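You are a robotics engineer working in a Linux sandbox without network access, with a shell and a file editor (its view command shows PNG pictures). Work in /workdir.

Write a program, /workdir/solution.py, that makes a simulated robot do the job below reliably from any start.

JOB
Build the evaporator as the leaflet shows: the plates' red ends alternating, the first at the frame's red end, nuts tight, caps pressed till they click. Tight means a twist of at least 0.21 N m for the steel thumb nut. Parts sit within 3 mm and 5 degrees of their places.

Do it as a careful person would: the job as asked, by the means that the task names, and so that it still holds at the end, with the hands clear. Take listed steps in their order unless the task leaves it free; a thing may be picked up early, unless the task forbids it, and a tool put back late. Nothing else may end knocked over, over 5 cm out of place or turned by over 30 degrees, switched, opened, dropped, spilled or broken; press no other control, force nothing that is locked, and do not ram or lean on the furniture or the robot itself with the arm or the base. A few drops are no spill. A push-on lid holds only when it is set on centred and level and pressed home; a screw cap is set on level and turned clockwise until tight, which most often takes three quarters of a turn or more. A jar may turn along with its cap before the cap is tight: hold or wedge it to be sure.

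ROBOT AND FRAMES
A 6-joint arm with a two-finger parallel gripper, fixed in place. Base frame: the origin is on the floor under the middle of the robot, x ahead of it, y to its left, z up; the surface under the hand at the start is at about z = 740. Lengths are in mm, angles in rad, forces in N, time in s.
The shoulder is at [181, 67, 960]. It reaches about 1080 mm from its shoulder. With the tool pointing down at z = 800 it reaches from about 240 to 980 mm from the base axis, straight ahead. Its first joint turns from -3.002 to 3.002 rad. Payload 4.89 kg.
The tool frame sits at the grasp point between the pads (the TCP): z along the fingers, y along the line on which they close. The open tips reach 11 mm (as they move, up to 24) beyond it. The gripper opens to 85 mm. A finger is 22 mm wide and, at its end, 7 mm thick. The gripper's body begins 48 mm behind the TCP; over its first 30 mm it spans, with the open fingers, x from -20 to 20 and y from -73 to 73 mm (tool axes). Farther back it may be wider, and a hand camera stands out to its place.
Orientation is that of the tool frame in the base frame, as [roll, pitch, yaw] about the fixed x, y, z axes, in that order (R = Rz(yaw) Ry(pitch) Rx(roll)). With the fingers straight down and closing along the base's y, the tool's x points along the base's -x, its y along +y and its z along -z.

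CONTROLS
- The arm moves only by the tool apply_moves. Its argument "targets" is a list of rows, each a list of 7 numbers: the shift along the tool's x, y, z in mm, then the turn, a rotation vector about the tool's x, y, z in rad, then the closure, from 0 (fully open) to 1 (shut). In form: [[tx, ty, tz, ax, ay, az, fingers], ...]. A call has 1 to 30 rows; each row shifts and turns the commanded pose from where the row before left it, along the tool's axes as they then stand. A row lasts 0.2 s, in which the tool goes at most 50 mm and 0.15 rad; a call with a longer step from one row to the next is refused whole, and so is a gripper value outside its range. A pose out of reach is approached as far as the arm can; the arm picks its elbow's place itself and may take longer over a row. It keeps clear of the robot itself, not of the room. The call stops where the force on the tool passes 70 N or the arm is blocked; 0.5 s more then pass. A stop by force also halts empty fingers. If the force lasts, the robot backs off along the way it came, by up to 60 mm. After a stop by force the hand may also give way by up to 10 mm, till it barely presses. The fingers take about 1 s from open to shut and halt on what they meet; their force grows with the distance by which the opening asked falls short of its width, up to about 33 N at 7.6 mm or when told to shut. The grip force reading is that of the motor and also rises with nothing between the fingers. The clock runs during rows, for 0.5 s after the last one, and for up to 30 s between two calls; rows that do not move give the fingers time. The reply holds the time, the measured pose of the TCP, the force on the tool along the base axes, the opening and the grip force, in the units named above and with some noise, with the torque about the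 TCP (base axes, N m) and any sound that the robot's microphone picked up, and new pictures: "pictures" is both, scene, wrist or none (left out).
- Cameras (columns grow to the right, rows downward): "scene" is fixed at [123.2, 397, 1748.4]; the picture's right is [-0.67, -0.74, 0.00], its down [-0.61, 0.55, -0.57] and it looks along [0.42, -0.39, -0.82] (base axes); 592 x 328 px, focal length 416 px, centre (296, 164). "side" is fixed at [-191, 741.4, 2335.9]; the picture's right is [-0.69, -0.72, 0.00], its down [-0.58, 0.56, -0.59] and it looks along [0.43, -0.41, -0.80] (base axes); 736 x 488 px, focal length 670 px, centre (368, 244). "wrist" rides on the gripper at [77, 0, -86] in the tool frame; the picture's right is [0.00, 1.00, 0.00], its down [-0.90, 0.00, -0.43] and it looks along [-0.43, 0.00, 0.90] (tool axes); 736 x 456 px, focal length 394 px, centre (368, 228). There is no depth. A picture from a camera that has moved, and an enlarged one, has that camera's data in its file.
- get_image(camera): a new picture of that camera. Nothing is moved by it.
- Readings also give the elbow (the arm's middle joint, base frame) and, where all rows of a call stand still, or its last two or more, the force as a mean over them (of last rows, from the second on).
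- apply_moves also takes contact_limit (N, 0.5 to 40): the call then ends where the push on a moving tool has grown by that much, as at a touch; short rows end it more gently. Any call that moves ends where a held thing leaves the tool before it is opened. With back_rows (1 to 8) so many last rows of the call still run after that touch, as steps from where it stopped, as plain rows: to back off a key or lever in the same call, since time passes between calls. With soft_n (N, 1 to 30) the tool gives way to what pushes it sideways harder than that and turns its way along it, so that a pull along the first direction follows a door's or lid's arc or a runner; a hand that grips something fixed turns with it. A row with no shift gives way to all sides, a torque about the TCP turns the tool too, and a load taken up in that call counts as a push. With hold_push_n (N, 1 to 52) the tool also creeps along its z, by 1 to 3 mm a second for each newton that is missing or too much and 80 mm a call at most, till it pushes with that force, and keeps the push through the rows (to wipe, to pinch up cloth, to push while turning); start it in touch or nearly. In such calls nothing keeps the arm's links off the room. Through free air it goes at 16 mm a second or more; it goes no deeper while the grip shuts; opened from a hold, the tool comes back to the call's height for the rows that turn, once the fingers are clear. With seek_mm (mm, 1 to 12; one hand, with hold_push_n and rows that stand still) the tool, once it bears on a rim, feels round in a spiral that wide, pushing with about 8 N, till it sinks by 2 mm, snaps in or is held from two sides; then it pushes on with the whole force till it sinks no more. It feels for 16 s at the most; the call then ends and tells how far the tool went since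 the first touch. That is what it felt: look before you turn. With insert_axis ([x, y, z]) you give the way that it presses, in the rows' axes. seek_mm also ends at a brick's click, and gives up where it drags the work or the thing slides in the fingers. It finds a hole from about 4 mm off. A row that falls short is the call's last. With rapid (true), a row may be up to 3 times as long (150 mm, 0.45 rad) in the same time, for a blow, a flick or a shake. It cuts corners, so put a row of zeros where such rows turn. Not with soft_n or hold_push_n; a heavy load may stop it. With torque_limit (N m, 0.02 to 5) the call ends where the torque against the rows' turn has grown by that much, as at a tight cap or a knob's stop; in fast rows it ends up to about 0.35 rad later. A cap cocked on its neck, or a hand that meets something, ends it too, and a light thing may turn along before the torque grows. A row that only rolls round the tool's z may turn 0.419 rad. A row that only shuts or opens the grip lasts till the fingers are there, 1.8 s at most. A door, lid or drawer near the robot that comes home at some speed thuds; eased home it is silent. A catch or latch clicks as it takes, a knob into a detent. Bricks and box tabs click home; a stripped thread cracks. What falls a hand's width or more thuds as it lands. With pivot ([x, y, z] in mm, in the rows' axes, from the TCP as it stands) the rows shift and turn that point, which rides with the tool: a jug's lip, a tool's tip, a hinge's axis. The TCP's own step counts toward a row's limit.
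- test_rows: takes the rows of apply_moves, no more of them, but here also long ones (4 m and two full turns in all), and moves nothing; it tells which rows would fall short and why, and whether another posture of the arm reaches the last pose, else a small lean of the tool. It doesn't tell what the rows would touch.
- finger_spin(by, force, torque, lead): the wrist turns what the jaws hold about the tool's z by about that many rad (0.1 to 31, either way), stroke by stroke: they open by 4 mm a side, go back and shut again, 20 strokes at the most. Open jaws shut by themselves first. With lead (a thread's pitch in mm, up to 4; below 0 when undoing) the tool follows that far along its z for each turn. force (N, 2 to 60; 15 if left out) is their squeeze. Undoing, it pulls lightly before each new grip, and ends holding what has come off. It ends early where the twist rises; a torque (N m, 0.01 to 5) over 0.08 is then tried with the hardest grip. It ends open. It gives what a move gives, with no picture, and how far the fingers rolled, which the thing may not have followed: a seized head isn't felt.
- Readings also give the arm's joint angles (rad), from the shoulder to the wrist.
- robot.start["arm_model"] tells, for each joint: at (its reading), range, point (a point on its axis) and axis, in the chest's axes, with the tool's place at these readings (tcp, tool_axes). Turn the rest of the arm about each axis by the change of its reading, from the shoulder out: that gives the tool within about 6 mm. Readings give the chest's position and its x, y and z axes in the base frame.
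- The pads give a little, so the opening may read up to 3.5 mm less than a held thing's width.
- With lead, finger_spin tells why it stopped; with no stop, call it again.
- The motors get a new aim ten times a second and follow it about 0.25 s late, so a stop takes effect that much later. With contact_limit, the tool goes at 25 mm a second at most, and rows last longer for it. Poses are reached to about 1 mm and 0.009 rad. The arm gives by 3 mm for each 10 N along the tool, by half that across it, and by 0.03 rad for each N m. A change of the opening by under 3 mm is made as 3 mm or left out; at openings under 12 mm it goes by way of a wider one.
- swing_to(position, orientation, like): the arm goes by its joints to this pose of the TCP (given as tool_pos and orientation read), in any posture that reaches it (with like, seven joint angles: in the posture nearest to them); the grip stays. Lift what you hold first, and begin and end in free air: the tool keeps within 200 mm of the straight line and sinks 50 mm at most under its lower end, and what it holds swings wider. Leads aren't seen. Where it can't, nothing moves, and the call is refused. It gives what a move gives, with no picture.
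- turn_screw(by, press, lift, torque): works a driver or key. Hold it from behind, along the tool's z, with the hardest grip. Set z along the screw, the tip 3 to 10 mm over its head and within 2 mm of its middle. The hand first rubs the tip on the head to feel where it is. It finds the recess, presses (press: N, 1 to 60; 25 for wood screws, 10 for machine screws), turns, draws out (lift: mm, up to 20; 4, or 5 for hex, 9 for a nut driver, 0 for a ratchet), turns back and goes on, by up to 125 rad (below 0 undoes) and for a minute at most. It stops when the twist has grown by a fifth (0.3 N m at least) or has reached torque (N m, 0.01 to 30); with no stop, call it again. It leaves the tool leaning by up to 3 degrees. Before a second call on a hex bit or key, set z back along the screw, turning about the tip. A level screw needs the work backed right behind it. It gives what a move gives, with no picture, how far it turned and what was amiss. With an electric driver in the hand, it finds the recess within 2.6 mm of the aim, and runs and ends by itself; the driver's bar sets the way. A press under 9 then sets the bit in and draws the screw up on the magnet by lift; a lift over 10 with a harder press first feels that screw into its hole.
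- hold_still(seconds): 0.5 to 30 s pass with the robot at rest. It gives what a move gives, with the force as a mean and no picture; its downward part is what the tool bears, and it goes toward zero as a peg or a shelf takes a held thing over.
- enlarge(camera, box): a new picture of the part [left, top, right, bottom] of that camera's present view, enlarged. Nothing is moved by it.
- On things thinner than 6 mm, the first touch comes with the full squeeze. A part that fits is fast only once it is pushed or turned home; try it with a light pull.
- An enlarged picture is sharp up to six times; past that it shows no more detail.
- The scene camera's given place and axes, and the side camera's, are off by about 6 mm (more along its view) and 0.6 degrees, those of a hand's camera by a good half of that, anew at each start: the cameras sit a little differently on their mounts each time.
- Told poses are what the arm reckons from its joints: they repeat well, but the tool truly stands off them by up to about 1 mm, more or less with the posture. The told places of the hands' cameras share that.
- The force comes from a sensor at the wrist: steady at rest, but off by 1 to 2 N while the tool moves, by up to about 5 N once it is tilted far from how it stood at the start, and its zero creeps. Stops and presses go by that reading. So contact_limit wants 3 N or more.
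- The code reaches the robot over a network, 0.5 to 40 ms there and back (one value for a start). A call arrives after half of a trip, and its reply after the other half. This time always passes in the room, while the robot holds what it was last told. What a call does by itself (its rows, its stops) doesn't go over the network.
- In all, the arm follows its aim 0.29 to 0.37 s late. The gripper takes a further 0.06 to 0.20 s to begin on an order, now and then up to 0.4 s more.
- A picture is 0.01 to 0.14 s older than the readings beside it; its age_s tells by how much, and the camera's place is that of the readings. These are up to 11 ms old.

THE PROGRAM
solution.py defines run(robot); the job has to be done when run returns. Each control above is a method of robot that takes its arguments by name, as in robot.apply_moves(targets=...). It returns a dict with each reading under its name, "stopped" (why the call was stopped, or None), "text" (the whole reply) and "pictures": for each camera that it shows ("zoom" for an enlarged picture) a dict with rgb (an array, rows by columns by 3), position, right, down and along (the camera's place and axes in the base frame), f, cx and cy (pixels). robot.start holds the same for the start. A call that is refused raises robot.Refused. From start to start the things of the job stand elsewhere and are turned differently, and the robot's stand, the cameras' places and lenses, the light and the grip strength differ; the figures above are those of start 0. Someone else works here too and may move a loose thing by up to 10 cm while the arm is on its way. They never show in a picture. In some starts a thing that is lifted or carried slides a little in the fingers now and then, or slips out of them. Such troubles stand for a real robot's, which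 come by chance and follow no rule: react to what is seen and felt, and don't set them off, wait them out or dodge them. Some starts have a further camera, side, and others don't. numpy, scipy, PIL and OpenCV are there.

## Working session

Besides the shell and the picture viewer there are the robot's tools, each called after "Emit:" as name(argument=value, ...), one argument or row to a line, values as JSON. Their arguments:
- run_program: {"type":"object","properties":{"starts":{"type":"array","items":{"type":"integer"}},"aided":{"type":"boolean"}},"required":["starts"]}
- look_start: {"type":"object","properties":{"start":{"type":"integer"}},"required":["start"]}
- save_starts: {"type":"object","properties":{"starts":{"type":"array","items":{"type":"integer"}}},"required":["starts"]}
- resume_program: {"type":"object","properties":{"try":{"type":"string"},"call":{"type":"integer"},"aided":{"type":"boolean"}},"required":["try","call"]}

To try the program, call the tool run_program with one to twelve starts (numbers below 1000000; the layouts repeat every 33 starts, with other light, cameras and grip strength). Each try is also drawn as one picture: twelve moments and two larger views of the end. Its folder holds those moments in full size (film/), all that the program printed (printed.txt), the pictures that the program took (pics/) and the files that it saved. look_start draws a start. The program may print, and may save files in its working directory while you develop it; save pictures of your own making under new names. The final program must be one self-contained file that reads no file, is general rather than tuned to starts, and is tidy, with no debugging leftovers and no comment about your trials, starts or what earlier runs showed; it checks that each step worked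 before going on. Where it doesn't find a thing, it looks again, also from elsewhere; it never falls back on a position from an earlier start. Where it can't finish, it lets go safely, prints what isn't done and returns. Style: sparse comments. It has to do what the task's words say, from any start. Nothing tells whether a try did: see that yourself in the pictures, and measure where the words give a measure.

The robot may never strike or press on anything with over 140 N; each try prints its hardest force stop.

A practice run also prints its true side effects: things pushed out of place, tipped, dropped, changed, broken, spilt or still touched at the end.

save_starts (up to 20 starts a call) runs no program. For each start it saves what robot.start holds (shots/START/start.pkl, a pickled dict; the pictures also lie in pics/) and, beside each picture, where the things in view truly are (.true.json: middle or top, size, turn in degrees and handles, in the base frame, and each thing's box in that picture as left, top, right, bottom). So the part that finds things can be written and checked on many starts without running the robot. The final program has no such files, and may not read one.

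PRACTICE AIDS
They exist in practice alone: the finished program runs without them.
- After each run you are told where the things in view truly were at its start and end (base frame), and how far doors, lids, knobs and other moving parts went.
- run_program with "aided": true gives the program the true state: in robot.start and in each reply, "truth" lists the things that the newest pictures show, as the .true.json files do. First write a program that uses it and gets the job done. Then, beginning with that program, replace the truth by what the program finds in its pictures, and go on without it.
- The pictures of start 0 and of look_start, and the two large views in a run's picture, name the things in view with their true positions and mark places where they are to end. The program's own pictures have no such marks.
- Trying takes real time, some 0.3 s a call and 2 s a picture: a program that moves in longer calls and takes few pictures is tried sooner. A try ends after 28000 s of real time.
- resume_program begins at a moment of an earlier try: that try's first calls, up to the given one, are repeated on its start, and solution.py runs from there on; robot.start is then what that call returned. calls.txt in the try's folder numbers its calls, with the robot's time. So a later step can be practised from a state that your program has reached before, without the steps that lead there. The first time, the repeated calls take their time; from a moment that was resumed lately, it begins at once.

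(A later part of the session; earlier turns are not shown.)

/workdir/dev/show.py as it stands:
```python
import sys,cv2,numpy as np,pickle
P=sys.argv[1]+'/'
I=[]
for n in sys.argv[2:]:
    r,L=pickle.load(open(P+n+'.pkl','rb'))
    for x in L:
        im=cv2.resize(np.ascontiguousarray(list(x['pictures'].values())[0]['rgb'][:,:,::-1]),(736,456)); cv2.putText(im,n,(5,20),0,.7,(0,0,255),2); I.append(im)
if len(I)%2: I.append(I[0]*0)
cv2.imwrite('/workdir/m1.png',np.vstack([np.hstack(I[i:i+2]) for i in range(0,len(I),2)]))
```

```bash
cd /workdir; cut -c1-250 runs/009_start0/printed.txt; python3 dev/show.py runs/009_start0 spin2 caphand capover cappush
```

```text
time_s: 433.1
tool_pos: [618.4, -73.2, 825.4]
orientation: [3.124, 0.023, 1.852]
force: [-0.3, 0.1, 0.9]
mean force: [-0.51, 0.32, 0.88]
wrist_torque: [-0.04, -0.04, 0.0]
finger_gap: 41.6
finger_force: 0.0
joint angles: [-0.367, 0.414, 0.0, 1.969, 2.412, 1.58, 0.922]
elbow: [222.2, -54.9, 1349.0]
chest position: [-0.0, 0.1, 959.9]
chest axes: [[1.0, 0.0, 0.0], [0.0, 1.0, 0.0], [0.0, 0.0, 1.0]]
fingers rolled: 14.992
strokes: 6 43.83463382720947
grip 1.00 t 435.0 [618.4, -73.2, 825.4] [3.124, 0.023, 1.852] F [-0.5, 0.1, 0.7] T [-0.02, -0.03, 0.0] gap 26.9 32.4  {'mean force': [-0.63, 0.14, 0.94]}
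rows t 436.1 [618.4, -73.2, 825.4] [3.126, 0.023, 1.826] F [-0.8, 0.2, 0.8] T [-0.01, -0.1, 0.04] gap 26.9 33.8  {}
rows t 437.1 [618.4, -73.2, 825.4] [3.126, 0.023, 1.791] F [-0.7, -0.1, 1.0] T [0.02, -0.1, 0.05] gap 26.9 33.2  {}
rows t 438.1 [618.4, -73.2, 825.4] [3.126, 0.023, 1.765] F [0.1, 0.1, 0.8] T [-0.02, 0.01, 0.04] gap 26.9 32.6  {}
rows t 439.2 [618.4, -73.2, 825.4] [3.124, 0.023, 1.73] F [0.6, 0.2, 1.1] T [-0.17, 0.2, 0.05] gap 26.9 32.8  {}
rows t 440.2 [618.4, -73.2, 825.4] [3.124, 0.023, 1.705] F [1.0, -0.1, 0.5] T [-0.01, 0.32, 0.04] gap 26.9 33.1  {}
rows t 441.2 [618.4, -73.2, 825.4] [3.124, 0.021, 1.669] F [1.0, -0.2, 0.5] T [0.01, 0.33, 0.06] gap 26.9 33.4  {}
grip 0.50 t 442.9 [618.5, -73.3, 825.5] [3.115, 0.023, 1.669] F [0.4, -0.1, 1.8] T [0.02, 0.05, 0.01] gap 42.4 0.0  {'mean force': [0.5, -0.23, 1.09]}
go [618.4 -73.2 895.4] t 444.3 [617.4, -73.4, 895.4] [3.115, 0.023, 1.669] F [-0.5, -0.3, 0.2] T [0.03, -0.08, -0.01] gap 42.9 0.2  {}
go [617.9 -73.3 895.4] t 447.3 [617.8, -73.3, 895.3] [3.14, 0.008, -3.14] F [-0.3, 0.0, 0.5] T [0.0, -0.05, 0.0] gap 42.9 0.1  {}
go [ 452. -581.  900.] t 450.7 [452.4, -581.4, 899.4] [-3.14, 0.005, 3.142] F [0.1, 0.3, 0.5] T [-0.06, 0.01, 0.0] gap 42.9 0.1  {}
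go [ 452. -581.  820.] t 451.9 [452.1, -581.4, 819.2] [-3.141, 0.005, 3.142] F [-0.2, 0.0, 1.0] T [-0.02, -0.04, 0.01] gap 42.4 0.1  {}
go [ 452.2 -581.   790. ] t 453.0 [452.6, -580.5, 790.4] [3.138, 0.0, 3.142] F [-0.2, 1.0, 1.2] T [-0.17, -0.05, 0.01] gap 42.9 0.0  {}
go [ 452.2 -581.   772.8] t 454.1 [452.2, -580.9, 772.3] [3.138, 0.0, 3.142] F [-0.1, 0.2, 1.2] T [-0.04, -0.02, 0.02] gap 42.9 0.1  {}
grip 1.00 t 455.9 [452.2, -580.9, 772.3] [3.138, 0.0, -3.14] F [-0.4, 0.1, 1.3] T [-0.03, -0.06, 0.02] gap 21.6 32.9  {'mean force': [-0.08, 0.07, 0.87]}
go [ 452. -581.  880.] t 458.1 [452.3, -581.1, 880.1] [3.138, 0.0, -3.14] F [-1.0, -1.0, 0.3] T [0.13, -0.15, 0.0] gap 21.6 33.1  {'mean force': [-0.59, -0.24, 0.61]}
go [ 677.3 -163.3  890. ] t 461.2 [677.5, -162.1, 889.5] [-3.14, 0.002, -2.884] F [-0.1, -0.5, 0.5] T [0.05, -0.03, 0.0] gap 21.6 32.6  {}
go [ 677.3 -163.3  863.8] t 462.2 [677.7, -163.4, 863.2] [-3.14, 0.0, -2.884] F [-0.6, 0.1, 0.6] T [-0.02, -0.09, 0.02] gap 21.6 32.8  {}
go [ 677.3 -163.3  863.8] t 463.3 [677.8, -163.5, 863.4] [-3.14, 0.0, -2.884] F [-0.4, -0.4, 0.6] T [0.03, -0.07, 0.01] gap 21.6 32.2  {}
go [ 677.3 -163.3  863.8] t 464.3 [677.0, -163.0, 864.1] [-3.14, 0.0, -2.884] F [-0.3, 0.0, 0.0] T [-0.02, -0.04, 0.0] gap 21.6 32.9  {}
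go [ 677.3 -163.3  835. ] t 465.9 [676.5, -163.9, 858.2] [-3.138, -0.002, -2.883] F [-0.9, -1.1, 1.4] T [0.03, 0.09, 0.0] gap 21.6 32.8 stopped in row 5: the force on the tool changed by as much a {}
grip 1.00 t 467.1 [676.5, -163.9, 858.5] [-3.138, 0.0, -2.883] F [-0.1, -1.1, 1.4] T [0.09, 0.07, 0.0] gap 21.6 33.3  {'mean force': [-0.86, -1.06, 1.54]}
rows t 468.4 [676.3, -163.8, 856.4] [-3.138, -0.002, -2.883] F [-1.1, -1.0, 1.2] T [-0.01, 0.09, -0.01] gap 21.6 32.8  {'mean force': [-1.05, -0.79, 1.52]}
rows t 469.6 [676.3, -163.6, 855.7] [-3.138, -0.003, -2.883] F [-2.0, -1.9, 1.8] T [-0.03, 0.15, 0.0] gap 21.6 33.0  {'mean force': [-2.2, -1.95, 2.06]}
rows t 470.8 [676.3, -163.8, 853.8] [-3.138, -0.002, -2.883] F [-1.3, -1.1, 1.0] T [-0.01, 0.05, 0.0] gap 21.6 32.7  {'mean force': [-1.3, -1.04, 1.5]}
rows t 472.1 [676.4, -163.5, 852.9] [-3.138, -0.003, -2.883] F [-2.5, -2.1, 1.6] T [-0.04, 0.06, 0.0] gap 21.6 32.8  {'mean force': [-2.07, -2.1, 2.0]}
rows t 473.3 [676.3, -163.8, 851.0] [-3.138, 0.0, -2.883] F [-0.8, -1.2, 1.3] T [-0.01, 0.07, 0.01] gap 21.6 32.7  {'mean force': [-0.89, -1.26, 1.79]}
rows t 474.5 [676.1, -163.8, 849.5] [-3.138, -0.002, -2.883] F [-2.1, -2.4, 1.8] T [-0.05, 0.03, 0.02] gap 21.6 33.4  {'mean force': [-1.97, -2.14, 2.6]}
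rows t 475.8 [676.4, -163.7, 848.4] [-3.137, -0.002, -2.883] F [-1.8, -2.5, 2.8] T [-0.06, 0.06, 0.01] gap 21.6 32.8  {'mean force': [-2.1, -2.32, 3.37]}
rows t 477.0 [676.3, -163.6, 847.7] [-3.138, 0.0, -2.883] F [-2.3, -2.4, 4.6] T [-0.04, 0.05, 0.01] gap 21.6 33.2  {'mean force': [-2.43, -2.2, 4.66]}
73.21482443809509
```

```bash
cd /workdir && ls -la . dev runs && cat dev/base.py && cat dev/e7.py
```

```text
.:
total 8060
drwxr-xr-x  7 agent agent    4096 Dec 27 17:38 .
drwxr-xr-x 22 root  root     4096 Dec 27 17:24 ..
drwxr-xr-x  2 agent agent    4096 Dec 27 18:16 dev
-rw-r--r--  1 agent agent     649 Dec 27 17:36 dump.py
-rw-r--r--  1 agent agent 2960537 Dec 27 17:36 m.png
-rw-r--r--  1 agent agent 2819701 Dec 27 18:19 m1.png
-rw-r--r--  1 agent agent 2426302 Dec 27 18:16 m2.png
-rw-r--r--  1 agent agent     450 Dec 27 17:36 mont.py
drwxr-xr-x  2 agent agent    4096 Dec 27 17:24 pics
drwxr-xr-x  9 agent agent    4096 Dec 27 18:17 runs
drwxr-xr-x 35 agent agent    4096 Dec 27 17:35 shots
-rw-r--r--  1 agent agent    3922 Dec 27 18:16 solution.py
drwxr-xr-x  3 agent agent    4096 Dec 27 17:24 start0

dev:
total 72
drwxr-xr-x 2 agent agent 4096 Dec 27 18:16 .
drwxr-xr-x 7 agent agent 4096 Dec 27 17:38 ..
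-rw-r--r-- 1 agent agent 2757 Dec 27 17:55 base.py
-rw-r--r-- 1 agent agent  176 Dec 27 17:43 cal0.npy
-rw-r--r-- 1 agent agent 1588 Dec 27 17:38 e2.py
-rw-r--r-- 1 agent agent 1114 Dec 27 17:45 e3.py
-rw-r--r-- 1 agent agent  997 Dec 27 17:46 e4.py
-rw-r--r-- 1 agent agent 1334 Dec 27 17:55 e5.py
-rw-r--r-- 1 agent agent 1020 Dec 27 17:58 e6.py
-rw-r--r-- 1 agent agent 1165 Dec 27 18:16 e7.py
-rw-r--r-- 1 agent agent 3226 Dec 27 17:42 fit1.py
-rw-r--r-- 1 agent agent 3412 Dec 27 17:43 fit2.py
-rw-r--r-- 1 agent agent 3422 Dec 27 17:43 fit3.py
-rw-r--r-- 1 agent agent 3472 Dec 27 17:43 fit4.py
-rw-r--r-- 1 agent agent 1067 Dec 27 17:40 rect.py
-rw-r--r-- 1 agent agent  421 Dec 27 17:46 show.py
-rw-r--r-- 1 agent agent  564 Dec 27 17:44 tops.py
-rw-r--r-- 1 agent agent 3485 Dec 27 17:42 vis0.py

runs:
total 36
drwxr-xr-x 9 agent agent 4096 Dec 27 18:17 .
drwxr-xr-x 7 agent agent 4096 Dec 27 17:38 ..
drwxr-xr-x 4 agent agent 4096 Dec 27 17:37 003_start0
drwxr-xr-x 4 agent agent 4096 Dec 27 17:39 004_start0
drwxr-xr-x 4 agent agent 4096 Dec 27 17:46 005_start0
drwxr-xr-x 4 agent agent 4096 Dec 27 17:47 006_start0
drwxr-xr-x 4 agent agent 4096 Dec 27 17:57 007_start0
drwxr-xr-x 4 agent agent 4096 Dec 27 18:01 008_start0
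drwxr-xr-x 4 agent agent 4096 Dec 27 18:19 009_start0
import numpy as np, pickle, cv2
from scipy.spatial.transform import Rotation as Rot
def down(yaw,pitch=0):
    return Rot.from_euler('z',yaw).as_matrix()@Rot.from_euler('y',pitch).as_matrix()@np.diag([-1.,1,-1])
def tip(gap): return 10.2+np.sqrt(57.15**2-(gap/2-5.2)**2)-43.3
class B:
    def __init__(s,robot,g=0.0):
        s.robot=robot; s.r=robot.start; s.g=g; s.sync()
    def sync(s): s.p,s.R=s.pose()
    def pose(s):
        return np.array(s.r['tool_pos'],float), Rot.from_euler('xyz',s.r['orientation']).as_matrix()
    def show(s,tag=''):
        r=s.r
        print(tag,'t',r['time_s'],r['tool_pos'],r['orientation'],'F',r['force'],'T',r['wrist_torque'],'gap',r['finger_gap'],r['finger_force'],(r['stopped'] or '')[:60],{k:v for k,v in r.items() if not k.startswith('stopped') and k not in ('time_s','tool_pos','orientation','force','wrist_torque','finger_gap','finger_force','stopped','text','pictures','truth','chest position','chest axes','elbow','arm_model','joint angles',"joints allow a turn about the tool's z of")})
    def go(s,p,R=None,g=None,step=45,still=1,fine=False,**kw):
        if g is not None: s.g=g
        p=np.array(p,float)
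        p0,R0=s.p,s.R
        if R is None: R=R0
        rv=Rot.from_matrix(R0.T@R).as_rotvec()
        n=int(max(np.ceil(np.linalg.norm(p-p0)/step),np.ceil(np.linalg.norm(rv)/0.14),1))
        rows=[];Rc=R0
        for i in range(n):
            rows.append(list(Rc.T@(p-p0)/n)+list(rv/n)+[s.g]); Rc=Rc@Rot.from_rotvec(rv/n).as_matrix()
        rows+=[[0]*6+[s.g]]*still
        while rows:
            s.r=s.robot.apply_moves(targets=[[float(a) for a in r] for r in rows[:30]],**kw); rows=rows[30:]
            if s.r['stopped']: break
        s.p,s.R=p,R
        pm,Rm=s.pose()
        if s.r['stopped']:
            d=(p-p0)/np.linalg.norm(p-p0); s.p=p0+d*(d@(pm-p0))
        elif kw: pass
        else:
            s.p=s.p+0.5*(pm-s.p); s.R=Rot.from_rotvec(0.3*Rot.from_matrix(Rm@s.R.T).as_rotvec()).as_matrix()@s.R
        s.show('go %s'%np.round(p,1))
    def settle(s,p,R):
        for tol in (.3,.4,.5,.6,.7,.8):
            s.go(p,R)
            pm,Rm=s.pose(); w=Rot.from_matrix(Rm@R.T).as_rotvec()
            if np.linalg.norm((pm-p)[:2])<tol+.1 and abs(w[2])<.0052: break
    def grip(s,g,n=3):
        s.g=g; s.r=s.robot.apply_moves(targets=[[0]*6+[g]]*n); s.show('grip %.2f'%g)
    def rows(s,rows,**kw):
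        s.r=s.robot.apply_moves(targets=[[float(a) for a in r] for r in rows],**kw); s.show('rows')
    def snap(s,name,boxes=(),cam='wrist'):
        r=s.robot.get_image(camera=cam)
        L=[r]
        for i,b in enumerate(boxes):
            L.append(s.robot.enlarge(camera=cam,box=[int(a) for a in b]))
        pickle.dump((s.r,L),open(name+'.pkl','wb'))
        return r
import time
def run(robot):
    b=B(robot,0.51)
    F=np.array([672.39,-93.12,0]); fy=np.radians(-74.92)
    Rf=Rot.from_euler('z',fy).as_matrix()
    t=time.time()
    b.r=robot.finger_spin(by=15,lead=1.25,torque=0.3)
    print(b.r['text'],time.time()-t); b.sync()
    b.snap('spin2',[(268,230,468,354)])
    b.grip(1.0)
    for i in range(6):
        b.rows([[0,0,0,0,0,0.03,1],[0]*6+[1]],torque_limit=0.35)
    b.sync()
    b.grip(0.5)
    b.go(b.p+[0,0,70],step=25)
    b.go(b.p,down(0))
    b.go([452,-581,900],down(0))
    b.go([452,-581,820],down(0))
    b.snap('cappre',[(284,160,452,290)])
    b.go([452.2,-581,790]); b.settle([452.2,-581,749+tip(21)],down(0))
    b.grip(1.0)
    b.go([452,-581,880],step=25,still=3)
    b.snap('caphand',[(268,230,468,354)])
    S=F+Rf@[69,-13.5,0]
    R=down(0.26)
    b.go(S+[0,0,890],R)
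    b.settle(S+[0,0,828+3+9+tip(21)],R)
    b.snap('capover',[(268,230,468,354)])
    b.go(S+[0,0,835],step=3,contact_limit=5)
    b.grip(1.0)
    b.snap('capdown',[(268,230,468,354)])
    for i in range(8):
        b.rows([[0,0,1.5,0,0,0,1],[0]*6+[1],[0]*6+[1]])
    b.snap('cappush',[(268,230,468,354)])
    print(time.time()-t)
```

```bash
cd /workdir && cat dev/vis0.py && cat dev/fit4.py && cat dev/show.py && cat dev/rect.py
```

```text
import numpy as np, cv2
from scipy.spatial.transform import Rotation as Rot
from scipy.optimize import least_squares
from scipy.ndimage import gaussian_filter1d
BLUE,RED,YELLOW,DARK,BEAD,ANY=range(6)
UP=np.array([0,0,1.])
def unit(v): return v/np.maximum(np.linalg.norm(v,axis=-1,keepdims=True),1e-9)
def rotz(a): return Rot.from_euler('z',a).as_matrix()
def rotv(v): return Rot.from_rotvec(v).as_matrix()
class View:
    def __init__(s,pic):
        s.rgb=pic['rgb']; s.f=pic['f']; s.c=np.array([pic['cx']-.5,pic['cy']-.5])
        s.C0=np.array(pic['position'],float); s.M0=np.array([pic['right'],pic['down'],pic['along']],float)
        s.mount(np.zeros(6))
        im=s.rgb.astype(np.float32)
        lum=im.mean(2); sat=(im.max(2)-im.min(2))/(lum+1)
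        g=im[(sat<0.3)&(lum>60)]
        w=np.median(g,0) if len(g)>2000 else np.full(3,150.)
        im=im/(w/w.mean()*150).astype(np.float32)
        r,g,b=im[...,0],im[...,1],im[...,2]
        lg=np.log(im.mean(2)+0.15)
        s.ch=[b-r,r-g,g-b,-lg,-lg,lg]
    def mount(s,d):
        s.C=s.C0+s.M0.T@d[:3]; s.M=rotv(d[3:])@s.M0
    def px(s,X):
        Y=(X-s.C)@s.M.T
        return s.f*Y[...,:2]/np.maximum(Y[...,2:],1)+s.c
    def ray(s,uv):
        uv=np.asarray(uv,float)
        return np.concatenate([(uv-s.c)/s.f,np.ones(uv.shape[:-1]+(1,))],-1)@s.M
    def on_plane(s,uv,z):
        d=s.ray(uv); return s.C+d*((z-s.C[2])/d[...,2:])
def line(a,b,ch,n,drop=0,r=0):
    a,b=np.array(a,float),np.array(b,float)
    t=(np.arange(n)+.5)/n
    return np.c_[a+t[:,None]*(b-a),np.tile(unit(b-a),(n,1)),np.tile([drop,r,ch],(n,1))]
def ring(x,y,z,rad,ch,n,drop=0,r=0,hole=False):
    a=np.arange(n)*2*np.pi/n; s=-1 if hole else 1
    return np.c_[x+rad*np.cos(a),y+rad*np.sin(a),np.full(n,z),-s*np.sin(a),s*np.cos(a),np.zeros(n),np.tile([drop,r,ch],(n,1))]
def outline(model,R,t,C):
    P=model[:,:3]@R.T+t; T=model[:,3:6]@R.T
    wall=np.einsum('ij,ij->i',np.cross(T,R[:,2]),C-P)>0
    P=P-np.outer(wall*model[:,6],R[:,2])
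    m=unit(np.cross(T,C-P))
    return P+m*model[:,7:8],m,T
THR=np.array([.12,.12,.12,.12,.15,.06])
def search(v,model,R,t,W):
    P,m,T=outline(model,R,t,v.C)
    pix=np.median(np.linalg.norm(P-v.C,axis=1))/v.f
    ds=pix/2; sig=max(pix*.9,W/8); pad=3*max(sig,1)
    k=int((W+pad)/ds); s=np.arange(-k,k+1)*ds
    uv=v.px(P[:,None]+m[:,None]*s[None,:,None]).astype(np.float32)
    h,w=v.rgb.shape[:2]
    ok=((uv>1)&(uv<[w-2,h-2])).all((1,2))
    resp=np.zeros(uv.shape[:2])
    for c in np.unique(model[:,8]).astype(int):
        i=model[:,8]==c
        pr=cv2.remap(v.ch[c],uv[i,:,0],uv[i,:,1],cv2.INTER_LINEAR,borderMode=cv2.BORDER_REPLICATE).astype(float)
        if c==BEAD:
            sg=max(sig,.9)/ds
            resp[i]=-gaussian_filter1d(pr,sg,axis=1,order=2,mode='nearest')*sg**2*2
        else:
            d=-gaussian_filter1d(pr,sig/ds,axis=1,order=1,mode='nearest')*sig/ds*2.5
            resp[i]=np.abs(d) if c==ANY else d
    j=np.argmax(np.where(np.abs(s)<=W,resp*(1-.3*(s/W)**2),-9),1); a=np.arange(len(j))
    for _ in range(3):
        j=np.clip(j+(resp[a,j+1]>resp[a,j])*1-(resp[a,j-1]>resp[a,j]),2,len(s)-3)
    y0,y1,y2=resp[a,j-1],resp[a,j],resp[a,j+1]
    off=s[j]+ds*np.clip(.5*(y0-y2)/np.minimum(y0-2*y1+y2,-1e-9),-1,1)
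    good=ok&(y1>THR[model[:,8].astype(int)])&(np.abs(off)<W)
    return v.px(P+m*off[:,None]),good,ok,off,pix
def resid(v,model,R,t,q):
    P,m,T=outline(model,R,t,v.C)
    d=unit(v.ray(q)); n=unit(np.cross(d,T))
    return np.einsum('ij,ij->i',v.C-P,n)
from vis0 import *
from rect import load
cal=np.load('cal0.npy')
D=dict(gx=81,gy=25,gy2=25,ax=54.5,bx=63,cy1=-1.3,cy2=-2.8,rr=9.3,rx=69,ry=13.5,gz=3,rz=3.5,r0=83,r1=100,ry0=5.5,ry1=28,hr=7,hz=2.5,rb=0)
def plate(D):
    g=type('o',(),D); z=g.gz
    M=[line((-76,-g.gy,z),(76,-g.gy,z),BEAD,50),line((50,g.gy2,z),(-50,g.gy2,z),BEAD,34)]
    for a in(-1,1):
        M+=[line((a*g.gx,-21,z),(a*g.gx,-7,z),BEAD,8),line((a*g.ax,22,z),(a*g.bx,2,z),BEAD,8),line((a*67,g.cy1,z),(a*77,g.cy2,z),BEAD,5),ring(a*g.rx,g.ry,z,g.rr,BEAD,24),ring(a*69,-13.5,g.hz,g.hr,DARK,16)]
    z=g.rz; d=z-g.rb
    M+=[line((g.r0,26,z),(g.r0,7.5,z),RED,8),line((g.r0,-7.5,z),(g.r0,-26,z),RED,8),line((g.r1,7.5,z),(g.r1,21,z),RED,6,d),line((g.r1,-21,z),(g.r1,-7.5,z),RED,6,d),
        line((93,g.ry1,z),(85,g.ry1,z),RED,4,d),line((85,-g.ry1,z),(93,-g.ry1,z),RED,4,d),line((85,g.ry0,z),(98,g.ry0,z),RED,5),line((98,-g.ry0,z),(85,-g.ry0,z),RED,5)]
    return np.vstack(M)
vs=[View(p) for p in load('../runs/003_start0/plate.pkl')+load('../runs/003_start0/plate_z0.pkl')+load('../runs/004_start0/plate2.pkl')+load('../runs/003_start0/nut.pkl')+load('../runs/003_start0/press.pkl')+load('../runs/004_start0/obl0.pkl')[:1]]
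for v in vs: v.mount(cal)
pose=np.array([465,155,754.5,np.radians(-89)])
for it,W in enumerate([4,3,2,1.5,1.2,1,1]):
    free=[] if it<2 else [k for k in D if k not in('rb',)]
    data=[search(v,plate(D),rotz(pose[3]),pose[:3],W)[:2] for v in vs]
    def un(x):
        p=pose.copy(); p[[0,1,3]]=x[:3]; d=dict(D); d.update(zip(free,x[3:])); return p,d
    def f(x):
        p,d=un(x); m=plate(d)
        return np.concatenate([resid(v,m[g],rotz(p[3]),p[:3],q[g]) for v,(q,g) in zip(vs,data)])
    r=least_squares(f,np.r_[pose[[0,1,3]],[D[k] for k in free]],loss='cauchy',f_scale=W/5,x_scale='jac')
    pose,D=un(r.x); print(W,len(r.fun),np.median(np.abs(r.fun)),pose,np.degrees(pose[3]))
print({k:round(float(v),2) for k,v in D.items()})
def draw(v,mod,R,t,q,good):
    im=cv2.resize(np.ascontiguousarray(v.rgb[:,:,::-1]),None,fx=2,fy=2,interpolation=cv2.INTER_CUBIC)
    Pp,m,T=outline(mod,R,t,v.C)
    for p,qq,g in zip(v.px(Pp),q,good):
        cv2.circle(im,(int((p[0]+.5)*2),int((p[1]+.5)*2)),1,(0,255,0),-1)
        if g: cv2.circle(im,(int((qq[0]+.5)*2),int((qq[1]+.5)*2)),1,(0,0,255),-1)
    return im
ims=[draw(v,plate(D),rotz(pose[3]),pose[:3],q,g) for v,(q,g) in zip(vs,data)]
cv2.imwrite('../m1.png',np.vstack([ims[0][200:600],ims[2]]))
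# points
def tri(L):
    A=np.zeros((3,3));b=np.zeros(3)
    for v,uv in L:
        d=unit(v.ray(uv));Q=np.eye(3)-np.outer(d,d);A+=Q;b+=Q@v.C
    return np.linalg.solve(A,b)
def V(p,i):
    v=View(load(p)[i]); v.mount(cal); return v
a=V('../runs/004_start0/frame0.pkl',1); o=V('../runs/004_start0/obl0.pkl',3)
Rf=rotz(np.radians(-74.92)); tf=np.array([672.39,-93.12,740.38])
h=lambda x,y:(x/2-.5,y/2-.5)
for n,p,q in [('pin+',h(72,503),h(354,1484-912)),('pin-',h(1361,503),h(1123,1430-912)),('ped+',h(104,224),h(305,1253-912)),('ped-',h(1337,226),h(1130,1170-912))]:
    print(n,(Rf.T@(tri([(a,p),(o,q)])-tf)).round(1))
l1=V('../runs/004_start0/leaf.pkl',0); l2=V('../runs/003_start0/leaf2.pkl',0)
fl=lambda x,y:(735-x,455-y)
print('leaf foot',l1.on_plane(fl(157,1292-912),740),l1.on_plane(fl(554,1273-912),740))
l3=V('../runs/003_start0/leaf.pkl',0)
print('leaf "2"',tri([(l2,fl(975-736,24)),(l1,fl(242,1041-912))]),'leaf "5"',tri([(l2,fl(1208-736,24)),(l1,fl(467,1037-912))]),'11',tri([(l2,fl(900-736,198)),(l1,fl(169,1211-912))]))
import sys,cv2,numpy as np,pickle
P=sys.argv[1]+'/'
I=[]
for n in sys.argv[2:]:
    r,L=pickle.load(open(P+n+'.pkl','rb'))
    for x in L:
        im=cv2.resize(np.ascontiguousarray(list(x['pictures'].values())[0]['rgb'][:,:,::-1]),(736,456)); cv2.putText(im,n,(5,20),0,.7,(0,0,255),2); I.append(im)
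if len(I)%2: I.append(I[0]*0)
cv2.imwrite('/workdir/m1.png',np.vstack([np.hstack(I[i:i+2]) for i in range(0,len(I),2)]))
import pickle,cv2,numpy as np
def load(p):
    d=pickle.load(open(p,'rb'))
    if isinstance(d,tuple): return [list(x['pictures'].values())[0] for x in d[1]]
    return [list(d['pictures'].values())[0]]
def proj(p,X):
    M=np.array([p['right'],p['down'],p['along']]);Y=(X-p['position'])@M.T
    return np.stack([p['f']*Y[...,0]/Y[...,2]+p['cx'],p['f']*Y[...,1]/Y[...,2]+p['cy']],-1)
def rect(p,c,yaw,z,hx,hy,s,grid=10):
    xs=np.arange(-hx*s,hx*s+1)/s; ys=-np.arange(-hy*s,hy*s+1)/s
    x,y=np.meshgrid(xs,ys); a=np.radians(yaw)
    X=np.stack([c[0]+x*np.cos(a)-y*np.sin(a),c[1]+x*np.sin(a)+y*np.cos(a),0*x+z],-1)
    uv=(proj(p,X)-0.5).astype(np.float32)
    im=cv2.remap(np.ascontiguousarray(p['rgb'][:,:,::-1]),uv[...,0],uv[...,1],cv2.INTER_CUBIC)
    if grid:
        for gx in range(-(hx//grid)*grid,hx+1,grid):
            for gy in range(-(hy//grid)*grid,hy+1,grid):
                cv2.circle(im,(int((gx+hx)*s),int((hy-gy)*s)),2 if gx and gy else 3,(0,255,0),-1)
            cv2.putText(im,str(gx),(int((gx+hx)*s)-10,12),0,0.4,(0,255,255),1)
    return im
```

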